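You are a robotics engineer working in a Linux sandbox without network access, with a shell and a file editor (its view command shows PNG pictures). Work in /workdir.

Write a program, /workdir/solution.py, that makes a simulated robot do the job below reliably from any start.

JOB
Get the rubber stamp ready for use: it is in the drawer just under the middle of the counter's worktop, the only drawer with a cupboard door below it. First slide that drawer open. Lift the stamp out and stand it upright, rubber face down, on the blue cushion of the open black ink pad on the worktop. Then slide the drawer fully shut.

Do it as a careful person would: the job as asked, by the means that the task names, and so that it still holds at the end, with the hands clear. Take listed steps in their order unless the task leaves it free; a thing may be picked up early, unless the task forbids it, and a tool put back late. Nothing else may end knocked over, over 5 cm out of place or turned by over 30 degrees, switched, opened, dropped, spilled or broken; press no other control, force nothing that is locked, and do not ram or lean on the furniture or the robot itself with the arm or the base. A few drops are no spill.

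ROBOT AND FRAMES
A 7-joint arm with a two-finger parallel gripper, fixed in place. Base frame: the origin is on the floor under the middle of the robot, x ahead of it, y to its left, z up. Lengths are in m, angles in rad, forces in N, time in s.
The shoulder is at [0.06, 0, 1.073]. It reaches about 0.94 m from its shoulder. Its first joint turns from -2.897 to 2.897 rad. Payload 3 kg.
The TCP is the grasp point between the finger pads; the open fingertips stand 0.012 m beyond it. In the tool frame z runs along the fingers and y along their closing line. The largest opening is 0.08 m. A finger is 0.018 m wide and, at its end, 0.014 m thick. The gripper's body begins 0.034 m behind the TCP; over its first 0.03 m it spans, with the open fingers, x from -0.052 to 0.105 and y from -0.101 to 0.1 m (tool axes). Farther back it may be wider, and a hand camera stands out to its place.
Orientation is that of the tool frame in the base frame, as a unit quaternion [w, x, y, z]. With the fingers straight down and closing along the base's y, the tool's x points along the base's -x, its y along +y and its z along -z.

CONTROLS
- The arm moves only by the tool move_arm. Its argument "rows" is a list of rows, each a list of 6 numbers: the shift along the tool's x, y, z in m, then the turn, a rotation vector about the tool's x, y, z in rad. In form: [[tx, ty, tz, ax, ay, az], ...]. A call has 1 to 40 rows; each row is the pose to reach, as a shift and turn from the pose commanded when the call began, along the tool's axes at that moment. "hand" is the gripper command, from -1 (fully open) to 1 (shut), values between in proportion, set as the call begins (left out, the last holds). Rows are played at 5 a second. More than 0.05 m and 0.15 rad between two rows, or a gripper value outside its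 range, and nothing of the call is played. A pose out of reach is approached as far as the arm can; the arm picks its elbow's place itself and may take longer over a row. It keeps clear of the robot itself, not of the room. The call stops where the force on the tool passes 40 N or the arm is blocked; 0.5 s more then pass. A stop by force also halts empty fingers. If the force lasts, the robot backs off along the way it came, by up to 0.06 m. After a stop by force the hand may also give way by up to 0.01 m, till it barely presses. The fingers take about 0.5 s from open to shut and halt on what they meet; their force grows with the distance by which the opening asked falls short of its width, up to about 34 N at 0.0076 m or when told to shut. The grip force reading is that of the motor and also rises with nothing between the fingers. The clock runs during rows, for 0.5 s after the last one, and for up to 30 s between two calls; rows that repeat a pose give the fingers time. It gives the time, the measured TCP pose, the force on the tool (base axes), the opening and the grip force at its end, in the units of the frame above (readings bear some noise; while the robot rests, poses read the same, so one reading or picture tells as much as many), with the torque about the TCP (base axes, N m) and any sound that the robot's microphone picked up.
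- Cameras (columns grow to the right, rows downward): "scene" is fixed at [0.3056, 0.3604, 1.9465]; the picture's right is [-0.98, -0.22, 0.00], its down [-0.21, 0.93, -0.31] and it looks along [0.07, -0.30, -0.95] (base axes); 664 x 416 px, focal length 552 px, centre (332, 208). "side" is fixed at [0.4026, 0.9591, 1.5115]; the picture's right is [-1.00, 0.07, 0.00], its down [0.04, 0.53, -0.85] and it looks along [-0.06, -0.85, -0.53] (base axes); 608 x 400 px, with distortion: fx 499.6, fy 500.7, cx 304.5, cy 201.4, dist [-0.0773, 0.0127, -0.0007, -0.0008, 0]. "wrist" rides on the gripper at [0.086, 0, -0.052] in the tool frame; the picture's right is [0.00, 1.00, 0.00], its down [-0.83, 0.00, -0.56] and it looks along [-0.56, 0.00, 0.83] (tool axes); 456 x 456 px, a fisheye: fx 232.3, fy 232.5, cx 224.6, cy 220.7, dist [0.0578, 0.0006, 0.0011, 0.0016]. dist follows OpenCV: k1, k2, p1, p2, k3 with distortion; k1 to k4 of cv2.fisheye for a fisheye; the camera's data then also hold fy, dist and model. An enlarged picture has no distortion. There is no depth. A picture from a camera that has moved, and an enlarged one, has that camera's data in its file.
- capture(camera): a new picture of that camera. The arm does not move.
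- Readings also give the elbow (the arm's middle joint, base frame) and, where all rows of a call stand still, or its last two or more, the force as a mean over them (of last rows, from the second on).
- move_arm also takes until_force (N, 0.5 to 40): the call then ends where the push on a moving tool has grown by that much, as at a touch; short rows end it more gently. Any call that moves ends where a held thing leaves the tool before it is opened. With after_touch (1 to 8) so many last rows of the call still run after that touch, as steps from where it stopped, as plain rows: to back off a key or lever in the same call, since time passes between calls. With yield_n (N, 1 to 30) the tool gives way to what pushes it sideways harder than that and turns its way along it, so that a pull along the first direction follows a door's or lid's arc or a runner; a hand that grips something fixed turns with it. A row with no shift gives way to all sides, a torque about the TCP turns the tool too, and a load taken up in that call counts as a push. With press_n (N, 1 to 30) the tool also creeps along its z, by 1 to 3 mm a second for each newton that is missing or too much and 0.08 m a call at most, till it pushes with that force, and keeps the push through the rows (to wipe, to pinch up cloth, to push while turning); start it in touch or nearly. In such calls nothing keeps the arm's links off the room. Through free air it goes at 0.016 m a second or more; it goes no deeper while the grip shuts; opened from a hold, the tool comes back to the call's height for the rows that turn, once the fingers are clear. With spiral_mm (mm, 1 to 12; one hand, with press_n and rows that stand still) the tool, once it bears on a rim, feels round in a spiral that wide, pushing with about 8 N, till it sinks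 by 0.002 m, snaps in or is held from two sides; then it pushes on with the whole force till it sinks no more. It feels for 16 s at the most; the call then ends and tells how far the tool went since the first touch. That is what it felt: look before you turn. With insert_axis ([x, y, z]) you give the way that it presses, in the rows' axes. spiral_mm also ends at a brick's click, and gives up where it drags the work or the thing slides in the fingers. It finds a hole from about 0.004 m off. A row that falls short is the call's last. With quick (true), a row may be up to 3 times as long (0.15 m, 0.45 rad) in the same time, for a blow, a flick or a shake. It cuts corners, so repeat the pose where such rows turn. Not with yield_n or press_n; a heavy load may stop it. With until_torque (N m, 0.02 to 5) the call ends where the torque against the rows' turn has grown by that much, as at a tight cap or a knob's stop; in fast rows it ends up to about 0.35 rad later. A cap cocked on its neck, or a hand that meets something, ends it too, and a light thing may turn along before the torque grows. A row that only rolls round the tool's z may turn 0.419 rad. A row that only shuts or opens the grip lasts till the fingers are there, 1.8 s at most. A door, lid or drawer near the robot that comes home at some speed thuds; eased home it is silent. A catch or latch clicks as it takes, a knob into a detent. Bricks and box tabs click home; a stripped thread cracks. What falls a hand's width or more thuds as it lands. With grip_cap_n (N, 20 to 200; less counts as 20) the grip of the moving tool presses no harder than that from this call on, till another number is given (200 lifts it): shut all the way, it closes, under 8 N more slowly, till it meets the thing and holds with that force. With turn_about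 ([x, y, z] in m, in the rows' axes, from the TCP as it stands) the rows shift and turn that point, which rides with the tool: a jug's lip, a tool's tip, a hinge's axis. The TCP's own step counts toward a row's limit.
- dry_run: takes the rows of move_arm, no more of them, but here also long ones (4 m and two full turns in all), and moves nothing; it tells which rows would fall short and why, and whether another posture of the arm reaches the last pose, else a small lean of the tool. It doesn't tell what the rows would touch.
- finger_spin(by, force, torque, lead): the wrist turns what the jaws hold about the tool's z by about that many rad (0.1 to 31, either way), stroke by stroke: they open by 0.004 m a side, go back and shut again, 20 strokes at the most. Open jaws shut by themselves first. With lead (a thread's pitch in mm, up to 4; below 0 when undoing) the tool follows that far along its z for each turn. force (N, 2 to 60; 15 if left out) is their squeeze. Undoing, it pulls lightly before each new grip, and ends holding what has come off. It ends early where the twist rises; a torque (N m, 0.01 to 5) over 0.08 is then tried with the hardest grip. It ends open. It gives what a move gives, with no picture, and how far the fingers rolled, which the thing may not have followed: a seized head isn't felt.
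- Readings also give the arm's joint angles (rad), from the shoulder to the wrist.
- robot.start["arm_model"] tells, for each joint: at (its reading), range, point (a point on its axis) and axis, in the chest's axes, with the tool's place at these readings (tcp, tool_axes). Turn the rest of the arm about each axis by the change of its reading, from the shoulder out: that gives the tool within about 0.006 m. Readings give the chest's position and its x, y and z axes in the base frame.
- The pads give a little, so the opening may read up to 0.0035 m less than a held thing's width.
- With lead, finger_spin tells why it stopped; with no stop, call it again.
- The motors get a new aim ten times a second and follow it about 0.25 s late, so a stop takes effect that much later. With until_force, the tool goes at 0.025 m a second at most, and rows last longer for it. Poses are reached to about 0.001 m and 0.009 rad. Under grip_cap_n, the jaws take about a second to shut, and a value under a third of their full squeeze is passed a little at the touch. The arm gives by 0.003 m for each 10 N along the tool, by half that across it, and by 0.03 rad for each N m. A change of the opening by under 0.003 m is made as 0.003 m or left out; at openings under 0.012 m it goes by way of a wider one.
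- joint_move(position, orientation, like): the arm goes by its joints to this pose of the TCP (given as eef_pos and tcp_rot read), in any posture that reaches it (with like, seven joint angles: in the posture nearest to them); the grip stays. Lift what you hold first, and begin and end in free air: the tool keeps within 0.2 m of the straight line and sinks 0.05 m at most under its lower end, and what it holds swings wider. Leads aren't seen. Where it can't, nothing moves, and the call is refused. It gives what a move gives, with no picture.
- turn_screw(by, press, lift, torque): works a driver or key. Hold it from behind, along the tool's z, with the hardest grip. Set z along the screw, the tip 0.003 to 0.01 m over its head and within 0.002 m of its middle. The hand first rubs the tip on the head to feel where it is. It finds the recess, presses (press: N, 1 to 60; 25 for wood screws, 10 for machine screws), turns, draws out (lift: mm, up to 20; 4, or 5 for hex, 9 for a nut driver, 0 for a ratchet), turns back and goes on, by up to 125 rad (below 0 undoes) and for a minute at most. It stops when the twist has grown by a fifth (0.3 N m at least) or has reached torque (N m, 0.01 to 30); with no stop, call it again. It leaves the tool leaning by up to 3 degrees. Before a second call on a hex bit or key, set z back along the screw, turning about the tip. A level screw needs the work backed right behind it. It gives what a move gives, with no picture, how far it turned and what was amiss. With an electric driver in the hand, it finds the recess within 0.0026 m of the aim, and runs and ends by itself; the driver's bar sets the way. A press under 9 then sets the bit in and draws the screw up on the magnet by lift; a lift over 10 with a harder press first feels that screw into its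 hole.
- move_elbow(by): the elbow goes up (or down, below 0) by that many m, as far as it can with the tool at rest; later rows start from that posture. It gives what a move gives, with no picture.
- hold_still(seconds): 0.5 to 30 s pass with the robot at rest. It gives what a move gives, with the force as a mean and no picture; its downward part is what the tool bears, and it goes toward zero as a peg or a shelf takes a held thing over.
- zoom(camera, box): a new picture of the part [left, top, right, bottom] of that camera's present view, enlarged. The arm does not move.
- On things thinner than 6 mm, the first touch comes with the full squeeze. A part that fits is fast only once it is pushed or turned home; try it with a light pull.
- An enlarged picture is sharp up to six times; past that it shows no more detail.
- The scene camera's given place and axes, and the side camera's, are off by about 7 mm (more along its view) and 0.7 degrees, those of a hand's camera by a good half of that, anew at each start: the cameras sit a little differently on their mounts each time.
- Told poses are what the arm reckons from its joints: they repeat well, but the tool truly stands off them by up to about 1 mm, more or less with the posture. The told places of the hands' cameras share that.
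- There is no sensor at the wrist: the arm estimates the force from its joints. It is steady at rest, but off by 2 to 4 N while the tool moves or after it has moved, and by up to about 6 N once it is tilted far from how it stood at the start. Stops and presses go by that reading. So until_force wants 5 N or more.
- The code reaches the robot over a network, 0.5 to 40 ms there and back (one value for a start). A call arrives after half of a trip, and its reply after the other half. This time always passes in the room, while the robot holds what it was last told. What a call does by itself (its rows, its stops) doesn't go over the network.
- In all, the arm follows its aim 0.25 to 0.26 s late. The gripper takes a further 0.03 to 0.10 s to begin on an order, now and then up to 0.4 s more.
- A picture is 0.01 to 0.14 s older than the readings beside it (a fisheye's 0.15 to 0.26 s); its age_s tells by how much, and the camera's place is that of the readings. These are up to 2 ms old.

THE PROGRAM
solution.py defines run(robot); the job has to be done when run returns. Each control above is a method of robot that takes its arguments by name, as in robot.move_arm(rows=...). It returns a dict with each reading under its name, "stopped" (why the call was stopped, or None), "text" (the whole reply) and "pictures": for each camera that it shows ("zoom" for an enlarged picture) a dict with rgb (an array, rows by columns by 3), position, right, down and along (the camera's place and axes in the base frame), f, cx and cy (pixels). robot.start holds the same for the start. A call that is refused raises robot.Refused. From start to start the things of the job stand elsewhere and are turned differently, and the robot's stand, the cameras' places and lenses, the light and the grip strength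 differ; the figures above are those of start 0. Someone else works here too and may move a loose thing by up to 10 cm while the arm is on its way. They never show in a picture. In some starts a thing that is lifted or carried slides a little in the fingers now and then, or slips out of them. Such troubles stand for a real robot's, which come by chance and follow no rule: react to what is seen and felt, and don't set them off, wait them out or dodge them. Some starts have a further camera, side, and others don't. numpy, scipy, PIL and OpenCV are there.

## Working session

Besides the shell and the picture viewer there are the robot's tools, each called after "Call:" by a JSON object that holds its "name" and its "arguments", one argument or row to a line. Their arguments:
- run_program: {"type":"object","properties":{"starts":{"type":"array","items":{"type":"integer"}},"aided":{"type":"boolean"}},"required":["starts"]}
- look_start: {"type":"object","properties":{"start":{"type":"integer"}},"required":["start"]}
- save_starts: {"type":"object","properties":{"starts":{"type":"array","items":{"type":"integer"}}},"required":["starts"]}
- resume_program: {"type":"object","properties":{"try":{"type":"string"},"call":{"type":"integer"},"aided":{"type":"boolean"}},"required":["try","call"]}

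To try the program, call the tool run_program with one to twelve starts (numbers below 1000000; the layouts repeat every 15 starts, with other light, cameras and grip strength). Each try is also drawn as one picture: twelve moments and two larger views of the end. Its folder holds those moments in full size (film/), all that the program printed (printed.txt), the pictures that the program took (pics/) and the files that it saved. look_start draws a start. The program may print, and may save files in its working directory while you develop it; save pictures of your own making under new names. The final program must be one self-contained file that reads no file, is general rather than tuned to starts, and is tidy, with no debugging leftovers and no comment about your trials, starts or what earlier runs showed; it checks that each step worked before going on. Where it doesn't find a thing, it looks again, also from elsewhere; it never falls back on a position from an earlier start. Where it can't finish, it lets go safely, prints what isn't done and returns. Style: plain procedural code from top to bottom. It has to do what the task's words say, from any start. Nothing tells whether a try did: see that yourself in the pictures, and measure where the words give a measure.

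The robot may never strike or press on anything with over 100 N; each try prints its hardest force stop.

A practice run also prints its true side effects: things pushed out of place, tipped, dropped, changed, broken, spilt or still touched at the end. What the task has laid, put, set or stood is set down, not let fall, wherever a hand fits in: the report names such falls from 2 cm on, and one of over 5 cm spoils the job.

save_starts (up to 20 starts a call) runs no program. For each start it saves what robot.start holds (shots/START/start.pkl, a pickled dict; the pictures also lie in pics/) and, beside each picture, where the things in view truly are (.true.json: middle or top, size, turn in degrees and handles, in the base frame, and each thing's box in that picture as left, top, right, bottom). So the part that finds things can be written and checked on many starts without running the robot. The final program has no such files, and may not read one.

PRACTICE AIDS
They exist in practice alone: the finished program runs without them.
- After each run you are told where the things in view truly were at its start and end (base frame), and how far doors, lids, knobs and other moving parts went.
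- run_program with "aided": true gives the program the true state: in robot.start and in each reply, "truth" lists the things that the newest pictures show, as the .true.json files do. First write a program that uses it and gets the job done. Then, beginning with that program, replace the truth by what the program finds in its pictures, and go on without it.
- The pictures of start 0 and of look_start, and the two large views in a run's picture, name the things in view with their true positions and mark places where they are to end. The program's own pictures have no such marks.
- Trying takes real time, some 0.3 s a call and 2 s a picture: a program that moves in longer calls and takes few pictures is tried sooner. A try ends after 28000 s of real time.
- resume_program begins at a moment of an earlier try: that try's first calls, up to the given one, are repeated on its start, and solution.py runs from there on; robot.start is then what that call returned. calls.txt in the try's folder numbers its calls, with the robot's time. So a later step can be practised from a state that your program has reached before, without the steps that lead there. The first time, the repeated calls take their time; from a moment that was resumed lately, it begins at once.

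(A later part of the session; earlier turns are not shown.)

View /workdir/runs/039_start7222/film.png

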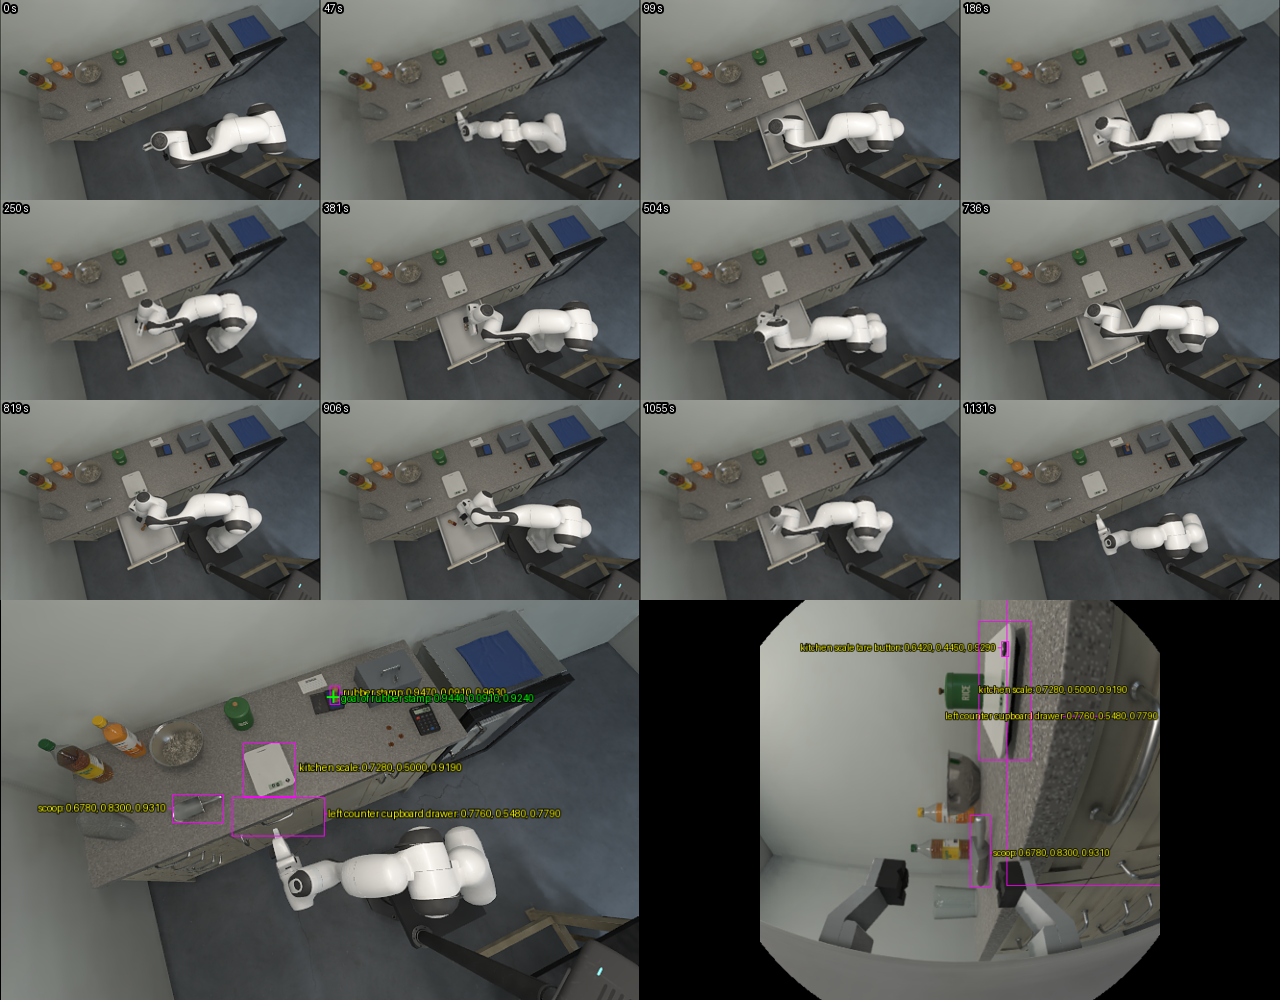

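Call:
{"name": "run_program", "arguments": {
  "starts": [7223,7224,7225,7226,7227,7228,7229],
  "aided": false
}}

```text
start 7223: the program ran to its end; ended at 147 s after 65 calls; force stops 0; side effects: none; picture: runs/040_start7223/film.png
truly, at the start (base frame, m): left counter cupboard drawer middle [0.826, 0.447, 0.779], slid to 0.0 (shut 0.0, open 0.475); ink pad top [0.866, 0.205, 0.924], turned 71.0 degrees; kitchen scale tare button middle [0.692, 0.345, 0.929], slid to -0.0 (shut 0.0, open 0.002)
truly, at the end (base frame, m): left counter cupboard drawer middle [0.826, 0.447, 0.779], slid to 0.0 (shut 0.0, open 0.475); rubber stamp middle [0.866, 0.205, 0.963], turned -109.0 degrees; ink pad top [0.866, 0.205, 0.924], turned 71.0 degrees; kitchen scale tare button middle [0.692, 0.345, 0.929], slid to -0.0 (shut 0.0, open 0.002); kitchen scale middle [0.778, 0.4, 0.919], turned -90.0 degrees; scoop middle [0.728, 0.73, 0.931], turned -90.0 degrees; ink pad middle [0.832, 0.217, 0.918], turned 71.0 degrees
truly, parts that move: left counter cupboard drawer slides from 0 (shut) to 475 (open) mm: 0 at the start, 0 to 450.1 on the way, 0 at the end; kitchen scale tare button slides from 0 (shut) to 2 (open) mm: -0 at the start, -0 to -0 on the way, -0 at the end; left counter cupboard door turns from 0 (shut) to 94 (open) degrees: 0 at the start, 0 to 0 on the way, 0 at the end
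The stamp stands on the cushion and the drawer is shut.

start 7224: the program ran to its end; ended at 185 s after 94 calls; force stops 0; side effects: none; picture: runs/040_start7224/film.png
truly, at the start (base frame, m): left counter cupboard drawer middle [0.55, 0.759, 0.779], slid to 0.0 (shut 0.0, open 0.475); ink pad top [0.672, 0.421, 0.924], turned 174.0 degrees
truly, at the end (base frame, m): left counter cupboard drawer middle [0.55, 0.759, 0.779], slid to -0.0 (shut 0.0, open 0.475); rubber stamp middle [0.672, 0.42, 0.963], turned -6.0 degrees; ink pad top [0.672, 0.421, 0.924], turned 174.0 degrees; kitchen scale tare button middle [0.528, 0.592, 0.929], slid to -0.0 (shut 0.0, open 0.002); kitchen scale middle [0.55, 0.692, 0.919], turned -45.0 degrees; scoop middle [0.281, 0.89, 0.931], turned -45.0 degrees; ink pad middle [0.669, 0.385, 0.918], turned 174.0 degrees
truly, parts that move: left counter cupboard drawer slides from 0 (shut) to 475 (open) mm: 0 at the start, 0 to 446 on the way, -0 at the end; kitchen scale tare button slides from 0 (shut) to 2 (open) mm: -0 at the start, -0 to -0 on the way, -0 at the end; left counter cupboard door turns from 0 (shut) to 94 (open) degrees: 0 at the start, 0 to 0 on the way, 0 at the end
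The stamp stands on the cushion and the drawer is shut.

start 7225: the program ran to its end; ended at 147 s after 66 calls; force stops 0; side effects: none; picture: runs/040_start7225/film.png
truly, at the start (base frame, m): left counter cupboard drawer middle [0.776, 0.498, 0.779], slid to 0.0 (shut 0.0, open 0.475); ink pad top [0.718, 0.07, 0.924], turned 153.0 degrees; kitchen scale tare button middle [0.642, 0.395, 0.929], slid to -0.0 (shut 0.0, open 0.002); kitchen scale middle [0.728, 0.45, 0.919], turned -90.0 degrees; ink pad middle [0.702, 0.038, 0.918], turned 153.0 degrees
truly, at the end (base frame, m): left counter cupboard drawer middle [0.776, 0.498, 0.779], slid to 0.0 (shut 0.0, open 0.475); rubber stamp middle [0.719, 0.071, 0.963], turned -28.0 degrees; ink pad top [0.718, 0.07, 0.924], turned 153.0 degrees; kitchen scale tare button middle [0.642, 0.395, 0.929], slid to -0.0 (shut 0.0, open 0.002); kitchen scale middle [0.728, 0.45, 0.919], turned -90.0 degrees; scoop middle [0.678, 0.78, 0.931], turned -90.0 degrees
truly, parts that move: left counter cupboard drawer slides from 0 (shut) to 475 (open) mm: 0 at the start, 0 to 462.8 on the way, 0 at the end; kitchen scale tare button slides from 0 (shut) to 2 (open) mm: -0 at the start, -0 to -0 on the way, -0 at the end; left counter cupboard door turns from 0 (shut) to 94 (open) degrees: 0 at the start, 0 to 0 on the way, 0 at the end; cash box key turns from 0 (shut) to 90 (open) degrees: 0 at the start, 0 to 0 on the way, 0 at the end; cash box lid turns from 0 (shut) to 105 (open) degrees: -0 at the start, -0 to -0 on the way, -0 at the end
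The stamp stands on the cushion and the drawer is shut.

start 7226: the program ran to its end; ended at 288 s after 145 calls; force stops 0; side effects: none; picture: runs/040_start7226/film.png
truly, at the start (base frame, m): left counter cupboard drawer middle [0.726, 0.447, 0.779], slid to 0.0 (shut 0.0, open 0.475); ink pad top [0.686, 0.162, 0.924], turned 145.0 degrees; kitchen scale tare button middle [0.592, 0.345, 0.929], slid to -0.0 (shut 0.0, open 0.002)
truly, at the end (base frame, m): left counter cupboard drawer middle [0.726, 0.447, 0.779], slid to -0.0 (shut 0.0, open 0.475); rubber stamp middle [0.686, 0.161, 0.963], turned 147.0 degrees; ink pad top [0.686, 0.162, 0.924], turned 145.0 degrees; kitchen scale tare button middle [0.592, 0.345, 0.929], slid to -0.0 (shut 0.0, open 0.002); kitchen scale middle [0.678, 0.4, 0.919], turned -90.0 degrees; scoop middle [0.628, 0.73, 0.931], turned -90.0 degrees; ink pad middle [0.665, 0.132, 0.918], turned 145.0 degrees
truly, parts that move: left counter cupboard drawer slides from 0 (shut) to 475 (open) mm: 0 at the start, 0 to 351.2 on the way, -0 at the end; kitchen scale tare button slides from 0 (shut) to 2 (open) mm: -0 at the start, -0 to -0 on the way, -0 at the end; left counter cupboard door turns from 0 (shut) to 94 (open) degrees: 0 at the start, 0 to 0 on the way, 0 at the end
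Trying again: stopped in row 6: the held thing left the tool; the commanded pose is now the measured one
The stamp stands on the cushion and the drawer is shut.

start 7227: the program ran to its end; ended at 141 s after 62 calls; force stops 0; side effects: none; picture: runs/040_start7227/film.png
truly, at the start (base frame, m): left counter cupboard drawer middle [0.676, 0.598, 0.779], slid to 0.0 (shut 0.0, open 0.475); ink pad top [0.838, 0.219, 0.924], turned 172.0 degrees; coin middle [0.528, 0.0, 0.911], turned -80.0 degrees; coin middle [0.548, -0.06, 0.911], turned -130.0 degrees; coin middle [0.608, -0.03, 0.911], turned -180.0 degrees
truly, at the end (base frame, m): left counter cupboard drawer middle [0.676, 0.598, 0.779], slid to -0.0 (shut 0.0, open 0.475); rubber stamp middle [0.838, 0.218, 0.963], turned 172.0 degrees; ink pad top [0.838, 0.219, 0.924], turned 172.0 degrees; kitchen scale tare button middle [0.542, 0.495, 0.929], slid to -0.0 (shut 0.0, open 0.002); kitchen scale middle [0.628, 0.55, 0.919], turned -90.0 degrees; scoop middle [0.578, 0.88, 0.931], turned -90.0 degrees
truly, parts that move: left counter cupboard drawer slides from 0 (shut) to 475 (open) mm: 0 at the start, 0 to 447.5 on the way, -0 at the end; kitchen scale tare button slides from 0 (shut) to 2 (open) mm: -0 at the start, -0 to -0 on the way, -0 at the end; left counter cupboard door turns from 0 (shut) to 94 (open) degrees: 0 at the start, 0 to 0 on the way, 0 at the end; cash box key turns from 0 (shut) to 90 (open) degrees: 0 at the start, 0 to 0 on the way, 0 at the end; cash box lid turns from 0 (shut) to 105 (open) degrees: -0 at the start, -0 to -0 on the way, -0 at the end
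The stamp stands on the cushion and the drawer is shut.

start 7228: the program ran to its end; ended at 147 s after 71 calls; force stops 0; side effects: none; picture: runs/040_start7228/film.png
truly, at the start (base frame, m): left counter cupboard drawer middle [0.479, 0.83, 0.779], slid to 0.0 (shut 0.0, open 0.475); ink pad top [0.643, 0.587, 0.924], turned 61.0 degrees; kitchen scale tare button middle [0.457, 0.663, 0.929], slid to -0.0 (shut 0.0, open 0.002)
truly, at the end (base frame, m): left counter cupboard drawer middle [0.479, 0.83, 0.779], slid to 0.0 (shut 0.0, open 0.475); rubber stamp middle [0.645, 0.586, 0.963], turned -120.0 degrees; ink pad top [0.644, 0.587, 0.924], turned 61.0 degrees; kitchen scale tare button middle [0.457, 0.663, 0.929], slid to -0.0 (shut 0.0, open 0.002); kitchen scale middle [0.479, 0.762, 0.919], turned -45.0 degrees; scoop middle [0.211, 0.96, 0.931], turned -45.0 degrees; ink pad middle [0.612, 0.605, 0.918], turned 61.0 degrees
truly, parts that move: left counter cupboard drawer slides from 0 (shut) to 475 (open) mm: 0 at the start, 0 to 442.1 on the way, 0 at the end; kitchen scale tare button slides from 0 (shut) to 2 (open) mm: -0 at the start, -0 to -0 on the way, -0 at the end; left counter cupboard door turns from 0 (shut) to 94 (open) degrees: 0 at the start, 0 to 0 on the way, 0 at the end; cash box key turns from 0 (shut) to 90 (open) degrees: 0 at the start, 0 to 0 on the way, 0 at the end
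The stamp stands on the cushion and the drawer is shut.

start 7229: the program ran to its end; ended at 139 s after 63 calls; force stops 0; side effects: none; picture: runs/040_start7229/film.png
truly, at the start (base frame, m): left counter cupboard drawer middle [0.726, 0.548, 0.779], slid to 0.0 (shut 0.0, open 0.475); ink pad top [0.571, 0.307, 0.924], turned 153.0 degrees; ink pad middle [0.555, 0.275, 0.918], turned 153.0 degrees; kitchen scale tare button middle [0.592, 0.445, 0.929], slid to -0.0 (shut 0.0, open 0.002)
truly, at the end (base frame, m): left counter cupboard drawer middle [0.726, 0.548, 0.779], slid to -0.0 (shut 0.0, open 0.475); rubber stamp middle [0.57, 0.306, 0.963], turned -26.0 degrees; ink pad top [0.571, 0.307, 0.924], turned 153.0 degrees; kitchen scale tare button middle [0.592, 0.445, 0.929], slid to -0.0 (shut 0.0, open 0.002); kitchen scale middle [0.678, 0.5, 0.919], turned -90.0 degrees; ink pad middle [0.555, 0.275, 0.918], turned 153.0 degrees; scoop middle [0.628, 0.83, 0.931], turned -90.0 degrees
truly, parts that move: left counter cupboard drawer slides from 0 (shut) to 475 (open) mm: 0 at the start, 0 to 464.1 on the way, -0 at the end; kitchen scale tare button slides from 0 (shut) to 2 (open) mm: -0 at the start, -0 to -0 on the way, -0 at the end; left counter cupboard door turns from 0 (shut) to 94 (open) degrees: 0 at the start, 0 to 0 on the way, 0 at the end
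The stamp stands on the cushion and the drawer is shut.
```

```bash
cd /workdir && python3 -m py_compile solution.py && md5sum solution.py mine/solution_final_d.py && md5sum runs/039_start*/solution.py runs/040_start*/solution.py | awk '{print $1}' | sort | uniq -c; echo "leftovers:"; grep -nE 'truth|DBG|TEST|INJECT|log\("|open\(' solution.py; echo "per try:"; for d in runs/039_start* runs/040_start*; do echo "$(basename $d) slips=$(grep -c 'left the tool' $d/printed.txt) other=$(grep 'Trying\|Stopped\|Letting' $d/printed.txt | grep -vc 'left the tool') | $(tail -n 1 $d/printed.txt)"; done
```

```text
1652684fd3a22bc6783db0fe735afb89  solution.py
1652684fd3a22bc6783db0fe735afb89  mine/solution_final_d.py
     15 1652684fd3a22bc6783db0fe735afb89
leftovers:
per try:
039_start7215 slips=0 other=0 | The stamp stands on the cushion and the drawer is shut.
039_start7216 slips=0 other=0 | The stamp stands on the cushion and the drawer is shut.
039_start7217 slips=0 other=0 | The stamp stands on the cushion and the drawer is shut.
039_start7218 slips=0 other=0 | The stamp stands on the cushion and the drawer is shut.
039_start7219 slips=0 other=0 | The stamp stands on the cushion and the drawer is shut.
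039_start7220 slips=0 other=0 | The stamp stands on the cushion and the drawer is shut.
039_start7221 slips=1 other=1 | The stamp stands on the cushion and the drawer is shut.
039_start7222 slips=12 other=0 | The stamp stands on the cushion and the drawer is shut.
040_start7223 slips=0 other=0 | The stamp stands on the cushion and the drawer is shut.
040_start7224 slips=0 other=0 | The stamp stands on the cushion and the drawer is shut.
040_start7225 slips=0 other=0 | The stamp stands on the cushion and the drawer is shut.
040_start7226 slips=1 other=0 | The stamp stands on the cushion and the drawer is shut.
040_start7227 slips=0 other=0 | The stamp stands on the cushion and the drawer is shut.
040_start7228 slips=0 other=0 | The stamp stands on the cushion and the drawer is shut.
040_start7229 slips=0 other=0 | The stamp stands on the cushion and the drawer is shut.
```

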